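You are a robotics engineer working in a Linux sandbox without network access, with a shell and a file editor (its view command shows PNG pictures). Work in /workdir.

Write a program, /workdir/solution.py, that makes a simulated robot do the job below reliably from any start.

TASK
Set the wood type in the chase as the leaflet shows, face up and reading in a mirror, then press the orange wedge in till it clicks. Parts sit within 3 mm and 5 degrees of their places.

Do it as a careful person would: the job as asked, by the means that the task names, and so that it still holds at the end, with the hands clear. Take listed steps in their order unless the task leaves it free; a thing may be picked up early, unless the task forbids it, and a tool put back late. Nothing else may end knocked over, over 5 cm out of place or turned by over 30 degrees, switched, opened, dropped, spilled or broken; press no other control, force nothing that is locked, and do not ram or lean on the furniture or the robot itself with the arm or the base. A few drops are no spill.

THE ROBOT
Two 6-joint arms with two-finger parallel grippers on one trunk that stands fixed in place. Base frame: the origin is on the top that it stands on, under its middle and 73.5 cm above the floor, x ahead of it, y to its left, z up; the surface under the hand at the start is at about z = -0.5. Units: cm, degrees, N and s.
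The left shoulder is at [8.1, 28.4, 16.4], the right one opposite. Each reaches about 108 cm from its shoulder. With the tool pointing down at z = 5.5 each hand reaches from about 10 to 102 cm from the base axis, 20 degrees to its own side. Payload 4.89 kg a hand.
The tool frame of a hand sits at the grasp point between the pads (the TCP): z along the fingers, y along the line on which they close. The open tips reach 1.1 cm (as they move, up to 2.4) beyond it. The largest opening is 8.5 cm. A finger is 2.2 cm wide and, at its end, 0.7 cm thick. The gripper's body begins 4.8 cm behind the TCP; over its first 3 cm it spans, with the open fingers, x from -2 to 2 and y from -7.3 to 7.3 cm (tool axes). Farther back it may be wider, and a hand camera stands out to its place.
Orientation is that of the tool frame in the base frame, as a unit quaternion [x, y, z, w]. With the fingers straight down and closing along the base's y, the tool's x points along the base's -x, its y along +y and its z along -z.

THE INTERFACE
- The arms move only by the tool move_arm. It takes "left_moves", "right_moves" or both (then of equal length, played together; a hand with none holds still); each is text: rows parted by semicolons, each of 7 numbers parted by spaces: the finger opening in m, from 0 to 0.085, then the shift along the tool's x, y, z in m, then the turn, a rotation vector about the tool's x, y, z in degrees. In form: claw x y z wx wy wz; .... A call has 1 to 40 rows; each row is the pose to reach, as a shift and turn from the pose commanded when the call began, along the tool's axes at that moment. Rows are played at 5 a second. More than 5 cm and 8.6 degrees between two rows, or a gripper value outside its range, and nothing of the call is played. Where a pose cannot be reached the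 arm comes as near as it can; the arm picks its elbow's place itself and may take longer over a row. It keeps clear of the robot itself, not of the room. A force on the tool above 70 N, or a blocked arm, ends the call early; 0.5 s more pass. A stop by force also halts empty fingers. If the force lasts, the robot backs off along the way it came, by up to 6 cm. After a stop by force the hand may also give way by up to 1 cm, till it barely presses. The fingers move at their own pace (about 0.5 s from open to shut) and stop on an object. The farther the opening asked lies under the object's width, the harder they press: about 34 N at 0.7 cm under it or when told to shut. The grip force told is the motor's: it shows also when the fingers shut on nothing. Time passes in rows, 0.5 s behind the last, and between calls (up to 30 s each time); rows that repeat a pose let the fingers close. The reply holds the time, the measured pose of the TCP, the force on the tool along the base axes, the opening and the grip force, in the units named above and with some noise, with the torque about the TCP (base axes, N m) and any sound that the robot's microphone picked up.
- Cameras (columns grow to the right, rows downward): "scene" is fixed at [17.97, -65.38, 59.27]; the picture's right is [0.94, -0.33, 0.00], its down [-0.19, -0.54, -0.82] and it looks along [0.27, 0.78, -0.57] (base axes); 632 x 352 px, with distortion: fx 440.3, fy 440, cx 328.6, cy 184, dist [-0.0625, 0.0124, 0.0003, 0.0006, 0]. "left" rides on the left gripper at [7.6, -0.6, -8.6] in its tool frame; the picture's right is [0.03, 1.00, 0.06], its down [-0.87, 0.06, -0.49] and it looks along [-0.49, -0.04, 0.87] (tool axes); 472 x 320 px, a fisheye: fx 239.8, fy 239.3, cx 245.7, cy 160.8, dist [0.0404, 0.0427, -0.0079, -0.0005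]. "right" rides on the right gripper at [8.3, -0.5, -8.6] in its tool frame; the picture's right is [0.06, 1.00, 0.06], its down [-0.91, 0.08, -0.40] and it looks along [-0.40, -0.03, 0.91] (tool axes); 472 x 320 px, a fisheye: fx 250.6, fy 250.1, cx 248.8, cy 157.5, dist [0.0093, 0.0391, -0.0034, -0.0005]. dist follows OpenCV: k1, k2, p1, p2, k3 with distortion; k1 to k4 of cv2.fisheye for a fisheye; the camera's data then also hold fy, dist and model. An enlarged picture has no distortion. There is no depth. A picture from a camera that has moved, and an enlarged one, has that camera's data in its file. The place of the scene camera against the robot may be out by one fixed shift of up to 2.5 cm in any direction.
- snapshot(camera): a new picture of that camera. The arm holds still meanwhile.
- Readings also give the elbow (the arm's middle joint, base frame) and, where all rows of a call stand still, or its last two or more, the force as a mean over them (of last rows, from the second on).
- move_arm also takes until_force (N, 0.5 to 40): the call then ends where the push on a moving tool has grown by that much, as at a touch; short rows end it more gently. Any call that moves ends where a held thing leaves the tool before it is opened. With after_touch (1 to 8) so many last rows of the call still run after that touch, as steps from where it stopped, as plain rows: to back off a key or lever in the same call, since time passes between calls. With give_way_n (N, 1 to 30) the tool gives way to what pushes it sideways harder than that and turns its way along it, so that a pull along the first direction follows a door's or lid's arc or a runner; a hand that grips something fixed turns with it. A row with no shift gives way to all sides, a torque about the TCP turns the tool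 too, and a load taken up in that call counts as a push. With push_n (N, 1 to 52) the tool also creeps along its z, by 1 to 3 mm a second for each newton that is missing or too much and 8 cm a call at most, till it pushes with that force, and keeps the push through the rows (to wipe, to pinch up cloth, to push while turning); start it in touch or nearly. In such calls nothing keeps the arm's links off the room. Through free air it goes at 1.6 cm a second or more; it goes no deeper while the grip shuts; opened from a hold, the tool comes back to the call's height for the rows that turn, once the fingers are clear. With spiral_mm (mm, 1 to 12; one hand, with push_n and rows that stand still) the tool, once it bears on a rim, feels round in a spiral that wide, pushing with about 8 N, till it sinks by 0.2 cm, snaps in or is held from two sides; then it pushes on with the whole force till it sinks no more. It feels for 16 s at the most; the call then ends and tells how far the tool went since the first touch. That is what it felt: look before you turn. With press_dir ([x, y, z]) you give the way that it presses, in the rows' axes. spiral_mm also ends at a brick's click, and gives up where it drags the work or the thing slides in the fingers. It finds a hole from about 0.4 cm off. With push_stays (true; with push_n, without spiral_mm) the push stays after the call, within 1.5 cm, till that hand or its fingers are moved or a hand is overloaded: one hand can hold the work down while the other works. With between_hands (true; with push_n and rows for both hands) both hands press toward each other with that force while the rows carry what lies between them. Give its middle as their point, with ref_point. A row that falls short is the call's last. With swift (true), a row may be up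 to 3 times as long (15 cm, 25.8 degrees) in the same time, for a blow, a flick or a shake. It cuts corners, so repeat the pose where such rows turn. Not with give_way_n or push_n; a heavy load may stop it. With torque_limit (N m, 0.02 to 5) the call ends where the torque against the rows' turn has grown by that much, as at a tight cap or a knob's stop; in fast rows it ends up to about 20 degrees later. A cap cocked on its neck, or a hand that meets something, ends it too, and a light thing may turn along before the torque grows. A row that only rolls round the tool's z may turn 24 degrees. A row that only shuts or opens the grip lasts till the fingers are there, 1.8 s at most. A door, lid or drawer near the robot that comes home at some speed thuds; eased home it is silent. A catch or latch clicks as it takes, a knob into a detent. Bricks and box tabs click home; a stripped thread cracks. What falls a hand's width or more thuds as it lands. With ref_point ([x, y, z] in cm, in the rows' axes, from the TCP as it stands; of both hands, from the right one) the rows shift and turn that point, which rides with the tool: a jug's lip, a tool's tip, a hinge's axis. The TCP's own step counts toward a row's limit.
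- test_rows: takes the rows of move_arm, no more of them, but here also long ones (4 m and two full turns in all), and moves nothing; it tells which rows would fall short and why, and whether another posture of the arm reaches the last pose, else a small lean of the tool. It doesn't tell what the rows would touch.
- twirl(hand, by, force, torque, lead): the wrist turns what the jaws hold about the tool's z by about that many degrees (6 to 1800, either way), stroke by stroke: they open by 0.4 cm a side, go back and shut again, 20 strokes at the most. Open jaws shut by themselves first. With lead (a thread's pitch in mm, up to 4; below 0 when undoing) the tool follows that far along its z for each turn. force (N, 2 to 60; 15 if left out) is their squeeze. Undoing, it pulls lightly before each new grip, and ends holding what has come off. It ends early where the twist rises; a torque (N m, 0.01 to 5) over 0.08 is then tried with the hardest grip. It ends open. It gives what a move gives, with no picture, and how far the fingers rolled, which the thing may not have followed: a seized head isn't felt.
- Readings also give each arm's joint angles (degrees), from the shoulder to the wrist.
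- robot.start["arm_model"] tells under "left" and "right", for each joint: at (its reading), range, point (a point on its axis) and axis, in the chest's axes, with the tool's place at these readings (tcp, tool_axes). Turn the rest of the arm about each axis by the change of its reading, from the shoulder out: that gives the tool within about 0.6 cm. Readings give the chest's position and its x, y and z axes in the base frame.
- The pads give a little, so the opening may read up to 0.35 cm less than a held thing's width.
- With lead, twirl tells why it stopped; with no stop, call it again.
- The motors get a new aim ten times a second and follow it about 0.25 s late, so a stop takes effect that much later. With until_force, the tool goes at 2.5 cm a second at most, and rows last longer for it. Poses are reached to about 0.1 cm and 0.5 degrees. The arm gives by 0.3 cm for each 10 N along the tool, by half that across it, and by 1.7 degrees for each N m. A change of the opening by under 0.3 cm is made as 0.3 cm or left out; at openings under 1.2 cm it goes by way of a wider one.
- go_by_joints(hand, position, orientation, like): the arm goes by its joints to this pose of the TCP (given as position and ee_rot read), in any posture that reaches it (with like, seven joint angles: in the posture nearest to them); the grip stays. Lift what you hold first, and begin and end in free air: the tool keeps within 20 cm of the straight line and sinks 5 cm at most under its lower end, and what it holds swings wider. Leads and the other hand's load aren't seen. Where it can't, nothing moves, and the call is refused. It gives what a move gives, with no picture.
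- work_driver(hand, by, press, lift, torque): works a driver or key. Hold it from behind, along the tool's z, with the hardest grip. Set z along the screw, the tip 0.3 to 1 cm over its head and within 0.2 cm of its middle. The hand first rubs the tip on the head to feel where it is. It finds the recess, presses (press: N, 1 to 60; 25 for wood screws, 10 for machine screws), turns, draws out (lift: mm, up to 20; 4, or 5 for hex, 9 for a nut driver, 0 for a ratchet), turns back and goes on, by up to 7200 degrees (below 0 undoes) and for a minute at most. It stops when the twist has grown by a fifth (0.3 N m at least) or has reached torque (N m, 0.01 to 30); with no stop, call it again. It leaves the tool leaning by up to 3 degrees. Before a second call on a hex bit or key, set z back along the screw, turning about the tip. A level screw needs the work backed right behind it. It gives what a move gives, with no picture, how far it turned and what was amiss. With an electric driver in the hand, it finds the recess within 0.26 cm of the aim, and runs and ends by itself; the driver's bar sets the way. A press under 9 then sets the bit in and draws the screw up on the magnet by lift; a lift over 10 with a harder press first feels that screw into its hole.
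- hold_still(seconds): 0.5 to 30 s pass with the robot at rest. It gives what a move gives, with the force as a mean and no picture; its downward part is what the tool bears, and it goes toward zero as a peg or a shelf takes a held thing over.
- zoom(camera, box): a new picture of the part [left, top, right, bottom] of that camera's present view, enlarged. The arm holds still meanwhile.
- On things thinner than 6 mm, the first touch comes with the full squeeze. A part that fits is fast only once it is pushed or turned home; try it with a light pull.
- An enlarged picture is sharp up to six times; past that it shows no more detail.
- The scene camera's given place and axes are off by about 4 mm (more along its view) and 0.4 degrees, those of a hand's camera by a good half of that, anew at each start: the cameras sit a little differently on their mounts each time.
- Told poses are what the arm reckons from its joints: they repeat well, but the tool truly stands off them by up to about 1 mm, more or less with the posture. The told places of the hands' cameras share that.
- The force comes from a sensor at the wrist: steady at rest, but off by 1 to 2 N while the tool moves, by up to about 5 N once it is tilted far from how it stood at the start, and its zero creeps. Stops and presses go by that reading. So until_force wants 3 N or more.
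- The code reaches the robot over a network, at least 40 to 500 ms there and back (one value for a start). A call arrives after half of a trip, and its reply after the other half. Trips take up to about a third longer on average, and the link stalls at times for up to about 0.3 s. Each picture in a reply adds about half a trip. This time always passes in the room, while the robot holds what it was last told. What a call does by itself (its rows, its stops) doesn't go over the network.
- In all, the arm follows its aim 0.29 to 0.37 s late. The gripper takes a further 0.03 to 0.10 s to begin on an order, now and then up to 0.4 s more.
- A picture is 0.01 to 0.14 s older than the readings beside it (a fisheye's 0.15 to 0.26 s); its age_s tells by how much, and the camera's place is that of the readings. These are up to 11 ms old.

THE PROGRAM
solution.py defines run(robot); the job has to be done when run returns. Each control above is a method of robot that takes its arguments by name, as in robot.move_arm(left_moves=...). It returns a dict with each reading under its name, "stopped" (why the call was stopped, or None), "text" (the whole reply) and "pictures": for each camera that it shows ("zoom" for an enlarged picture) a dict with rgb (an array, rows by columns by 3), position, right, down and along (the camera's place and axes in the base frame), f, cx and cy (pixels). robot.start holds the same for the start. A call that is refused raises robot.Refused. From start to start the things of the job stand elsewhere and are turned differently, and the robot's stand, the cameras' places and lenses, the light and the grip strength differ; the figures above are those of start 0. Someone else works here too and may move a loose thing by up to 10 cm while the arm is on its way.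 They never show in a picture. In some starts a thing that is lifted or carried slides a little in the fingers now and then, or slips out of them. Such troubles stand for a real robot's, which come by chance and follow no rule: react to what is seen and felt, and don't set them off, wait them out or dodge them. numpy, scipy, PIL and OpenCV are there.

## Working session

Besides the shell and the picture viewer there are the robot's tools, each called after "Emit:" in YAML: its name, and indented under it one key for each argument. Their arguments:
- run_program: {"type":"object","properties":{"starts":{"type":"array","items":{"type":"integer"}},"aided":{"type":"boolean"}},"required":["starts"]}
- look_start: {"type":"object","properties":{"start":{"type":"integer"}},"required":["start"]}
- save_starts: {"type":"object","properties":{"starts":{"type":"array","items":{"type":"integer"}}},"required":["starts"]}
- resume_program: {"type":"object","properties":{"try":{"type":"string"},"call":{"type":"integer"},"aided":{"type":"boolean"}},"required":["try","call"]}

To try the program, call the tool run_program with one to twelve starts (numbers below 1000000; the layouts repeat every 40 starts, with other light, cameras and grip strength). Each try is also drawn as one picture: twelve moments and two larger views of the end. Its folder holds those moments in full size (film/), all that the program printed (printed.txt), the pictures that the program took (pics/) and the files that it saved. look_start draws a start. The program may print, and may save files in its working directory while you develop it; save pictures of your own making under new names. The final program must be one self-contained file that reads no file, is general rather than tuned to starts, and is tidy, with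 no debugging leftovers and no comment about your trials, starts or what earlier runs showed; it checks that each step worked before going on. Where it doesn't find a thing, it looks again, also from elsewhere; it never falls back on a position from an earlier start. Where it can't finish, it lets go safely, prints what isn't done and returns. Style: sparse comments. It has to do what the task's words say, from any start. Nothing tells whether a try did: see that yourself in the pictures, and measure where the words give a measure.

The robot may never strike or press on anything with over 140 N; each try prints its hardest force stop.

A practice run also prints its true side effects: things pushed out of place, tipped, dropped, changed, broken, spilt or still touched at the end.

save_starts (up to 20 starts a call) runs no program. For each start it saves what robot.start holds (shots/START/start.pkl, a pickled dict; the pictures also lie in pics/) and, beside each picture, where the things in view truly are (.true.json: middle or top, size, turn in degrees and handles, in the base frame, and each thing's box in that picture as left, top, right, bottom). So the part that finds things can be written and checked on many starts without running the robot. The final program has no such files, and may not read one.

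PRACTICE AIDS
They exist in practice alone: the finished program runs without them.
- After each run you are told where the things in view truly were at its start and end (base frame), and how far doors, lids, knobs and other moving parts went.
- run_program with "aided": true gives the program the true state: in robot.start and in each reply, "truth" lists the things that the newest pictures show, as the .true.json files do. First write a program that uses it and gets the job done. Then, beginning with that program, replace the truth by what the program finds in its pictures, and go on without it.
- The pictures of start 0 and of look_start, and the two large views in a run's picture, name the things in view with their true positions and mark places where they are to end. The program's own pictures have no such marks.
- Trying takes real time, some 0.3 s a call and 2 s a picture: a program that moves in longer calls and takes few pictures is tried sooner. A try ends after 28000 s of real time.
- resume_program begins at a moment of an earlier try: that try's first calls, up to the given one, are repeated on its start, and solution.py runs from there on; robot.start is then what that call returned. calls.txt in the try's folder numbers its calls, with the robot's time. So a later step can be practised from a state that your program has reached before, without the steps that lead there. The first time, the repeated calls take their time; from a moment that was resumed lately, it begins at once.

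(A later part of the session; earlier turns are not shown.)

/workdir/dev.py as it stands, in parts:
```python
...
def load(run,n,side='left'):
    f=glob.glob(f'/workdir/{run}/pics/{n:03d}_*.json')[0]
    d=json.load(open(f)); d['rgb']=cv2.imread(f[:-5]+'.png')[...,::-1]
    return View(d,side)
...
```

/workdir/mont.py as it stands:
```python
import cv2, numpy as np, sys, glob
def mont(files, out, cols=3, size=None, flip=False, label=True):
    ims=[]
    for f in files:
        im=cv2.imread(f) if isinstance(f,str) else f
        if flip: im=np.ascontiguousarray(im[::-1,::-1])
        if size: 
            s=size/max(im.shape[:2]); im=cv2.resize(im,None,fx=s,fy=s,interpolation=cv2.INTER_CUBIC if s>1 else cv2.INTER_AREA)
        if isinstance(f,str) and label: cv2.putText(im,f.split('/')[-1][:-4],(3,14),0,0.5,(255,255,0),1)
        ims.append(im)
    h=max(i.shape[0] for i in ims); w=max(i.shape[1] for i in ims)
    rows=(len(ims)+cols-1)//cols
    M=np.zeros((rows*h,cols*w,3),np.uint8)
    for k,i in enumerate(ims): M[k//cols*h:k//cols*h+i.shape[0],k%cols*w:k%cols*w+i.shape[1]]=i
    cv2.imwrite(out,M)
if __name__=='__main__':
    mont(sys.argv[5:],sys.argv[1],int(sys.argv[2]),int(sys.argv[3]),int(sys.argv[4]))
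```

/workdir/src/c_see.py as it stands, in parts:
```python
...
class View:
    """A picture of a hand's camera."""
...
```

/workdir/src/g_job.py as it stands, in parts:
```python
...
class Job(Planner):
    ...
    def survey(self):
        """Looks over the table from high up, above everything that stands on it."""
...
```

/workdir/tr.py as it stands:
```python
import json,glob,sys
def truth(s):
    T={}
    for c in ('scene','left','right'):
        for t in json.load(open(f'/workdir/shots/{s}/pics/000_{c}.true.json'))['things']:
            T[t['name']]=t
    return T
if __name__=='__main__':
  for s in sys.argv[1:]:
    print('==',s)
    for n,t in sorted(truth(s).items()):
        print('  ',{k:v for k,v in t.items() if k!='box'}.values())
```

```bash
cd /workdir && grep -n zoom runs/018_start7/calls.txt | awk '{print $1,$2,$3,$4}' | sed -n '48,60p'; ls runs/018_start7/pics | grep png | sed -n '55,75p' | tr '\n' ' '; head -3 runs/018_start7/calls.txt | cut -c1-200
```

```text
169:169 373.2 s zoom
177:177 389.3 s zoom
184:184 402.1 s zoom
186:186 405.8 s zoom
194:194 421.7 s zoom
201:201 434.1 s zoom
203:203 439.4 s zoom
210:210 453.2 s zoom
219:219 481.4 s zoom
221:221 485.2 s zoom
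223:223 490.2 s zoom
226:226 496.3 s zoom
229:229 502.6 s zoom
203_zoom.png 211_zoom.png 219_zoom.png 221_zoom.png 230_zoom.png 237_zoom.png 240_zoom.png 247_zoom.png 257_zoom.png 259_zoom.png 261_zoom.png 265_zoom.png 268_zoom.png 271_zoom.png 278_zoom.png 286_zoom.png 291_zoom.png 294_zoom.png 297_zoom.png 303_zoom.png 305_zoom.png 1 1.6 s move_arm
2 3.6 s move_arm
3 8.2 s move_arm
```

```bash
cd /workdir && grep zoom runs/018_start7/calls.txt | awk '$2>690 && $2<830{print $1,$2}' | tr '\n' ' '; ls runs/018_start7/pics | grep png | tr '\n' ' ' | cut -c1000-1400; mkdir -p keep/018_7; cp runs/018_start7/0[1-6]*.pkl keep/018_7/
```

```text
313 693.8 316 702.4 320 714.9 322 718.8 325 725.9 329 737.4 331 742.1 334 749.2 337 760.5 339 764.2 341 768.9 344 775.0 348 789.7 350 793.5 352 797.4 355 803.7 358 814.5 362 827.0 m.png 313_zoom.png 320_zoom.png 326_zoom.png 334_zoom.png 341_zoom.png 343_zoom.png 350_zoom.png 358_zoom.png 361_zoom.png 365_zoom.png 367_zoom.png 371_zoom.png 375_zoom.png 377_zoom.png 380_zoom.png 383_zoom.png 386_zoom.png 388_zoom.png 391_zoom.png 395_zoom.png 397_zoom.png 399_zoom.png 403_zoom.png 406_zoom.png 410_zoom.png 412_zoom.png 415_zoom.png 420_zoom.png 422_zoom.png 425_zoom.png 428_z
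```

```bash
cd /workdir && python3 mont.py v/a.png 4 320 0 runs/018_start7/pics/{341,343,350,358,361,365,367,371}_zoom.png
```

```text
(no output)
```

View /workdir/v/a.png

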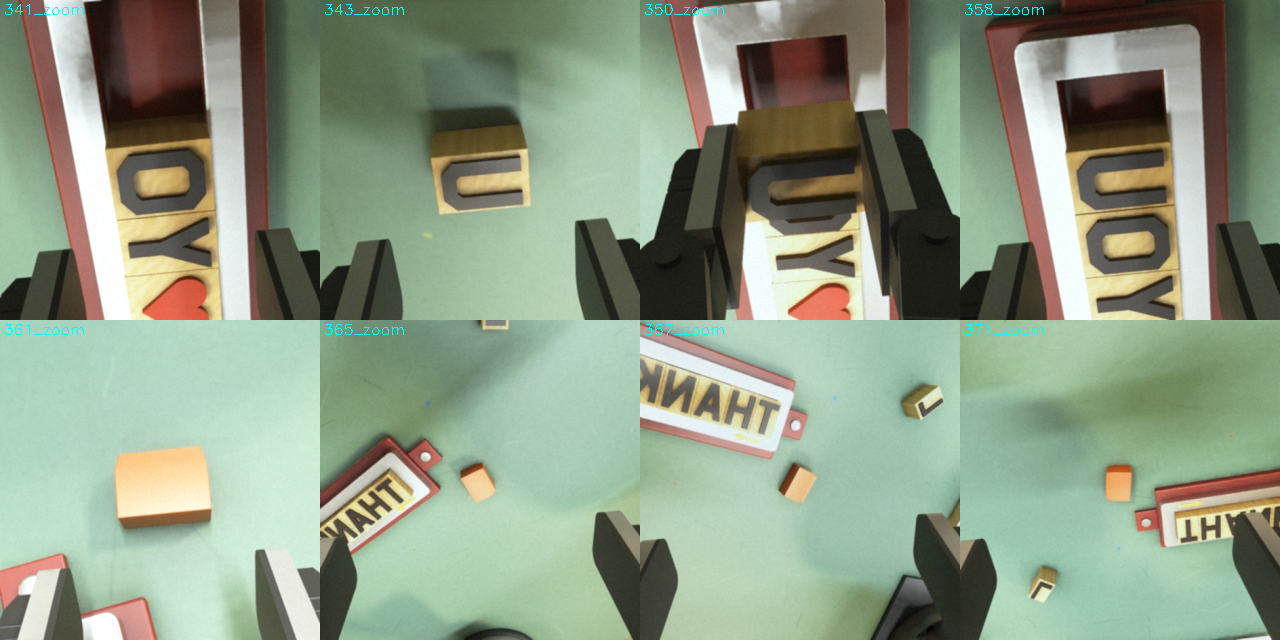

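```bash
cd /workdir && cat > t22.py <<'EOF'
import off
from off import *
import os
SURV=(41,42,44,45,46,50,53,57,63,65,71,78)
class FR: pass
def survey_job(s):
    st,D=pickle.load(open(f'/workdir/runs/010_start{s}/survey.pkl','rb'))
    r=FR(); r.start=st
    j=Job(r)
    j.wide_views=[View(r['pictures'][side],side) for side,r in D if 'zoom' not in r['pictures']]
    j.tiles=[View(r['pictures']['zoom'],side) for side,r in D if 'zoom' in r['pictures']]
    return j
if __name__=='__main__':
  for s in SURV:
    j=survey_job(s)
    print(s,len(j.wide_views),len(j.tiles),[ (v.side,v.eye.round(0).tolist()) for v in j.wide_views]); break
EOF
python3 t22.py; cat t16.py | head -50
```

```text
41 4 4 [('left', [30.0, 31.0, 46.0]), ('left', [34.0, 31.0, 48.0]), ('right', [28.0, -20.0, 45.0]), ('right', [34.0, -2.0, 48.0])]
from dev import *
ims=[]
for run,ns,name,pt in (('keep/016_7',(250,283),'wedge',(23.4,-13.2)),('keep/015',(169,173,177),'heart',(24.6,-11.6)),('keep/016_7',(258,283,248),'wedge',(23.4,-13.2))):
    side,ch,mount=calib(run) if run!='keep/015' else calib('runs/015_start0')
    V=[load(run,n).mount(mount) for n in ns]
    P=Part(name,ch.scale); t=time.time()
    c=np.array([*pt,ch.table])
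    H=Hull(V,name,c-[4,4,0],c+[4,4,6],0.2,ch.boxes())
    print(H.lumps(),time.time()-t)
    pose,sc=find_pose(V,P,H,Reader(ch),ch.boxes())
    print(name,sc,H.holds(P,pose),origin(pose),pose[2,:3],bearing(pose[:3,2]),time.time()-t)
    ims+=[big(v,[P.edges(pose,P.facing(pose,v.eye))[0]],origin(pose),2.8,380) for v in V]
mont(ims,'v/m.png',4,None)
```

```bash
cd /workdir && cat x2.py; grep -h '  !' runs/018_start*/log.txt | sort | uniq -c; grep -h hold runs/018_start*/log.txt | cut -c1-70
```

```text
def run(robot):
    job = Job(robot)
    job.survey(); job.choose_setter(); job.calibrate(); job.find_wedge()
    rng = np.random.default_rng(int(abs(job.chase.pose[0, 3]) * 1000))
    real_insert = job.insert
    def drop(arm, part, grip):
        job.insert = real_insert
        done = sum(WIDTHS[n] for n in LINE if job.parts[n].seated)
        pose = job.chase.pose @ shift(11 - done + rng.uniform(-5, 3), rng.uniform(-3.2, 3.2), 4.0) @ turn('z', rng.uniform(-40, 40))
        job.travel(arm, pose @ grip.tool, arm.opening, None, part, grip)
        arm.grip(6.0)
        log('DROPPED', part.name)
        raise Trouble('test drop')
    try:
        for name in LINE + ['wedge']:
            job.insert = drop
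            job.set_part(name)
        job.press_wedge()
    except Trouble as trouble:
        print('Not done:', trouble)
      1   ! None {'heard': 'snap'} []
      1   ! None {} ["left hand out of reach, approached as far as the arm can: row 5 (row 5: the arm would meet the robot's body; short by 0.4 cm and 0.0 degrees)"]
      1   ! None {} ["left hand out of reach, approached as far as the arm can: row 7 (row 7: the arm would meet the robot's body; short by 0.5 cm and 3.0 degrees)"]
      1   ! stopped in row 3 (left hand): it sank and bears again, or is held from two sides; the commanded pose is now the measured one {'the left tool went since the first touch': [-0.01, 0.43, -0.05]} []
      1   ! stopped in row 3 (right hand): it sank and bears again, or is held from two sides; the commanded pose is now the measured one {'the right tool went since the first touch': [-0.09, 0.02, 0.02]} []
 hold 1.0 [-0.0, 0.04, 0.05, -0.06, -0.21, -0.18] w 3.0
 hold 0.89 [-0.0, -0.13, 0.03, -0.03, 0.07, 0.26] w 3.0
 hold 0.87 [0.1, -0.12, -0.09, -0.07, 0.08, 0.33] w 3.0
 hold 0.75 [0.31, 0.12, -0.61, -0.0, 29.91, -0.04] w 3.0
 hold 0.7 [-0.61, -0.04, 1.09, -0.07, -3.61, -0.18] w 3.0
 hold 0.94 [-0.06, -0.04, -0.13, 0.63, -0.05, 0.04] w 2.68
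 hold 0.94 [-0.02, 0.02, 0.06, -0.03, -0.11, 0.02] w 3.0
 hold 0.94 [0.05, -0.0, -0.09, -0.12, -0.31, -0.0] w 3.0
 hold 0.92 [0.09, -0.0, -0.09, -0.08, 0.4, -0.01] w 3.0
 hold 0.92 [-0.13, 0.04, -0.1, -0.01, -0.07, 0.14] w 3.0
 hold 1.0 [0.15, 0.02, 0.01, 0.1, -13.22, 0.01] w 3.0
 hold 0.88 [-0.13, -0.04, -0.18, -0.04, -1.83, -0.1] w 3.0
 hold 0.93 [0.0, 0.03, -0.06, -0.25, -0.02, -0.16] w 2.96
 hold 0.95 [0.11, -0.02, -0.1, -0.06, -0.02, -0.16] w 2.96
 hold 0.98 [0.02, -0.01, -0.06, 0.02, 0.27, -0.09] w 2.96
 hold 0.85 [0.11, -0.03, -0.12, 0.15, -0.21, -0.35] w 2.96
 hold 0.86 [0.04, 0.02, -0.06, -0.18, 0.05, -0.03] w 2.96
 hold 0.89 [0.09, 0.01, -0.08, -0.05, -0.1, -0.13] w 2.96
 hold 0.96 [0.03, 0.04, -0.03, -0.34, 0.63, -0.29] w 2.96
 hold 0.93 [0.1, -0.01, -0.16, 0.08, -0.33, -0.13] w 2.96
 hold 0.91 [-0.02, 0.02, -0.44, 0.02, -29.01, 0.04] w 2.96
 hold 0.89 [-0.01, -0.06, -0.22, -0.12, 11.43, 0.1] w 2.96
 hold 0.91 [0.11, 0.05, -0.14, -0.12, 0.2, -0.21] w 2.96
 hold 0.87 [0.09, -0.03, -0.02, -0.14, -0.16, -0.02] w 2.96
```

```bash
cd /workdir && f=$(ls runs/018_start3/pics/*zoom.png | tail -4); python3 -c "
import cv2,sys
print(cv2.imread(sys.argv[1]).shape)" $f; python3 mont.py v/a.png 4 400 0 $f
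```

```text
(472, 472, 3)
```

View /workdir/v/a.png

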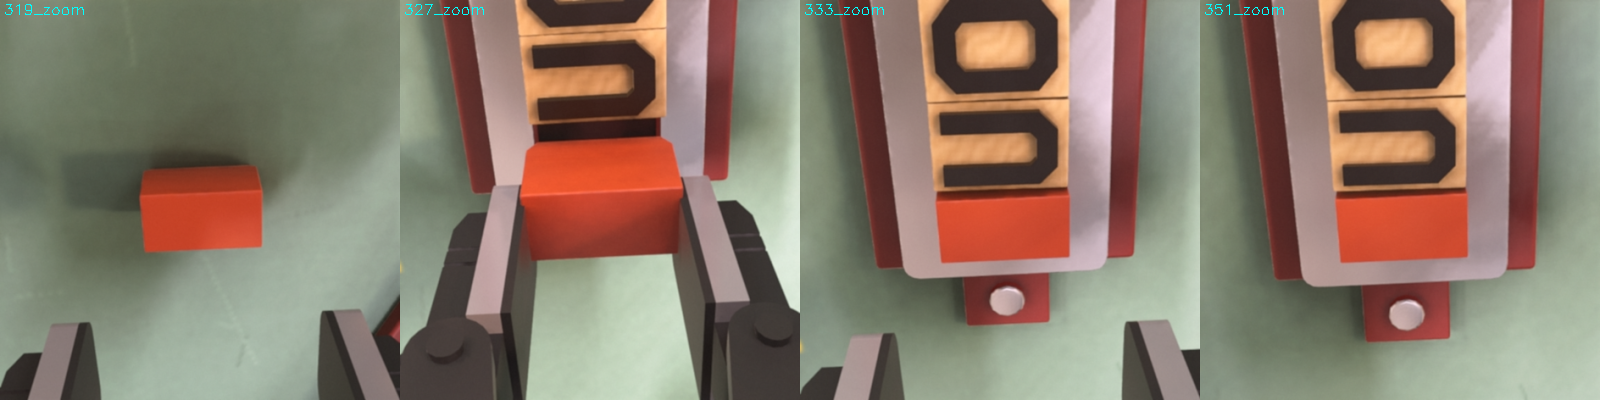

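```bash
cd /workdir && sed -n '/^N right/,/^heart/p' runs/018_start3/log.txt | cut -c1-150; sed -n '/^O left/,/^U/p' runs/018_start7/log.txt | cut -c1-150; grep -B3 -A9 'hold 0.91 .-0.02' runs/018_start7/log.txt | cut -c1-150 | head -0; grep -B2 -A1 "meet the robot" runs/018_start*/log.txt | cut -c1-150;  ls runs/018_start3/pics | grep png | sed -n '38,54p' | tr '\n' ' '
```

```text
N right seat at [10.3, -10.54, 0.48] tilt 0.0 dare 0.0 t 252.9
 confirm 0.91 0.83 1.0 [-0.05, -0.11, 0.02, -0.05, -0.23, 0.58]
 pick None [0.01, 0.04, -0.03] w 3.0 2.99 61.0 [-0.2, 0.3, 0.3]
 hold 0.75 [0.31, 0.12, -0.61, -0.0, 29.91, -0.04] w 3.0
 hover [-0.7, 0.03, 1.27]
 down None [-0.69, 0.02, 0.13] [-0.1, -1.9, -0.5] [0.15, -0.02, 0.05]
 slide F11 [0.27, 0.06, 0.13] [-0.3, -0.5, -1.3]
 floor F3 [0.26, 0.06, 0.12] [0.2, -1.9, -0.3]
 confirm 0.82 0.62 1.0 [-0.34, -0.01, 0.06, -0.04, -1.04, -0.29]
K right seat at [10.71, 19.38, 0.39] tilt 0.0 dare 0.0 t 285.1
 confirm 0.89 0.76 1.0 [0.05, -0.3, 0.03, -0.02, -0.37, -0.86]
 pick None [0.01, 0.04, -0.02] w 3.0 2.99 60.3 [-0.4, -0.3, 0.5]
 hold 0.7 [-0.61, -0.04, 1.09, -0.07, -3.61, -0.18] w 3.0
 hover [-0.69, -0.05, 1.32]
 down F4 [-0.66, -0.06, 1.12] [-1.2, 0.2, 0.7] [-0.11, -0.02, -0.03]
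  ! stopped in row 3 (right hand): it sank and bears again, or is held from two sides; the commanded pose is now the measured one {'the right tool wen
 spiral [-0.71, -0.14, 1.11] [0.8, 1.1, 0.6] h: [-0.09, 0.02, 0.02]|chest position: [-0.01, -0.01, 16.39]|chest axes: [[1.0, 0.0, 0.0], [0.0, 1.0, 0.0
 slide F4 [-0.6, -0.12, 1.17] [-0.5, 1.9, 0.2]
 floor F3 [-0.62, -0.12, 1.13] [-0.1, 1.2, 0.8]
 confirm 0.9 0.84 1.0 [-0.16, -0.01, 0.04, -0.12, -0.65, 0.22]
heart right [18.0, -16.0, 0.51] at [3.9, -22.41, 0.73] tilt 15.0 dare 0.0 t 340.1
O left seat at [46.85, 22.71, 0.38] tilt 0.0 dare 0.0 t 481.3
 confirm 0.02 0.05 0.0 [-0.61, -0.0, -0.0, -0.01, 0.0, -5.32]
LOST O [46.85, 22.71, 0.38]
search O [46.85, 22.71, 0.38]
 circle left [46.85, 22.71, 0.37] 32.0 3 3
O left [36.0, 8.0, 0.41] at [52.75, 21.07, 0.44] tilt 28.0 dare 0.0 t 502.5
 confirm 0.91 0.75 1.0 [0.04, -0.02, 0.05, -0.14, 0.2, -0.21]
 pick None [-0.07, 0.0, -0.04] w 2.96 2.96 45.8 [1.1, -0.7, 2.4]
 hold 0.91 [-0.02, 0.02, -0.44, 0.02, -29.01, 0.04] w 2.96
  ! None {} ["left hand out of reach, approached as far as the arm can: row 7 (row 7: the arm would meet the robot's body; short by 0.5 cm and 3.0 deg
  ! None {} ["left hand out of reach, approached as far as the arm can: row 5 (row 5: the arm would meet the robot's body; short by 0.4 cm and 0.0 deg
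 put None [0.04, -0.04, 1.58, -0.15, -9.93, 0.06] [0.0, -1.6, -0.9]
O left seat at [36.0, 8.0, 0.41] tilt 0.0 dare 0.0 t 530.9
SHORT left None [36.57, 6.42, 10.44] [36.09, 7.77, 8.4] ight_width: 8.52
right_gripper_force: 0.1
right_joint angles: [-5.4, -3.8, 0.0, 63.9, 59.6, 89.8, -0.5]
right_elbow: [3.2, -40.99, 58.79]
left joints allow a turn about the tool's z of: [320.0, -20.0]
chest position: [0.01, -0.0, 16.42]
chest axes: [[1.0, 0.0, 0.0], [0.0, 1.0, 0.0], [0.0, 0.0, 1.0]]
TROUBLE the left arm did not get through
O left seat at [36.0, 8.0, 0.41] tilt 0.0 dare 0.0 t 539.1
 confirm 0.51 -0.3 1.0 [-0.59, -0.59, 0.0, 0.04, 0.23, -2.55]
LOST O [36.0, 8.0, 0.41]
search O [36.0, 8.0, 0.41]
 circle left [36.0, 8.0, 0.37] 32.0 3 3
 circle left [37.0, 7.8, 0.37] 21.0 4 4
 examine O [37.0, 7.8, 0.37] 0.77 [36.55, 7.57, 0.56] up [-1.0, 0.0, 0.01]
O left [36.0, 8.0, 0.41] at [36.55, 7.57, 0.56] tilt 44.46 dare 0.0 t 600.0
 confirm 0.88 None 1.0 [0.01, -0.02, 0.02, -0.42, 0.37, 0.07]
 pick None [0.04, -0.05, -0.08] w 2.96 2.96 45.8 [0.3, 1.9, 0.8]
 hold 0.89 [-0.01, -0.06, -0.22, -0.12, 11.43, 0.1] w 2.96
 put F7 [0.01, 0.03, 0.08, -0.22, -0.11, -0.08] [2.8, -2.1, 1.9]
O left seat at [36.0, 8.0, 0.41] tilt 0.0 dare 0.0 t 632.7
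 confirm 0.92 0.83 1.0 [0.06, 0.05, 0.02, 0.02, 0.03, -0.59]
 pick None [0.02, 0.03, -0.01] w 2.96 2.96 45.0 [0.6, 0.7, -0.4]
 hold 0.91 [0.11, 0.05, -0.14, -0.12, 0.2, -0.21] w 2.96
 hover [-0.69, -0.03, 1.3]
 down None [-0.68, -0.02, 0.19] [0.0, 0.7, -0.4] [-0.14, 0.02, 0.01]
 slide F11 [0.14, -0.02, 0.12] [-0.6, 3.3, -0.7]
 floor F5 [0.07, 0.0, -0.1] [0.2, 1.1, -0.6]
 confirm 0.97 0.77 1.0 [-0.07, -0.01, 0.01, 0.03, -0.48, -0.07]
U left seat at [46.64, 32.58, 0.36] tilt 0.0 dare 0.0 t 663.2
runs/018_start7/log.txt- pick None [-0.07, 0.0, -0.04] w 2.96 2.96 45.8 [1.1, -0.7, 2.4]
runs/018_start7/log.txt- hold 0.91 [-0.02, 0.02, -0.44, 0.02, -29.01, 0.04] w 2.96
runs/018_start7/log.txt:  ! None {} ["left hand out of reach, approached as far as the arm can: row 7 (row 7: the arm would meet the robot's body; sho
runs/018_start7/log.txt:  ! None {} ["left hand out of reach, approached as far as the arm can: row 5 (row 5: the arm would meet the robot's body; sho
runs/018_start7/log.txt- put None [0.04, -0.04, 1.58, -0.15, -9.93, 0.06] [0.0, -1.6, -0.9]
117_zoom.png 125_zoom.png 127_zoom.png 135_zoom.png 143_zoom.png 145_zoom.png 153_zoom.png 161_zoom.png 167_zoom.png 177_zoom.png 187_zoom.png 192_zoom.png 199_zoom.png 205_zoom.png 214_zoom.png 222_zoom.png 224_zoom.png 
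```

```bash
cd /workdir && mkdir -p keep/018_3 && cp -r runs/018_start3/pics runs/018_start3/log.txt keep/018_3/; python3 mont.py v/a.png 4 400 0 runs/018_start3/pics/{117,135,153,161}_zoom.png
```

```text
(no output)
```

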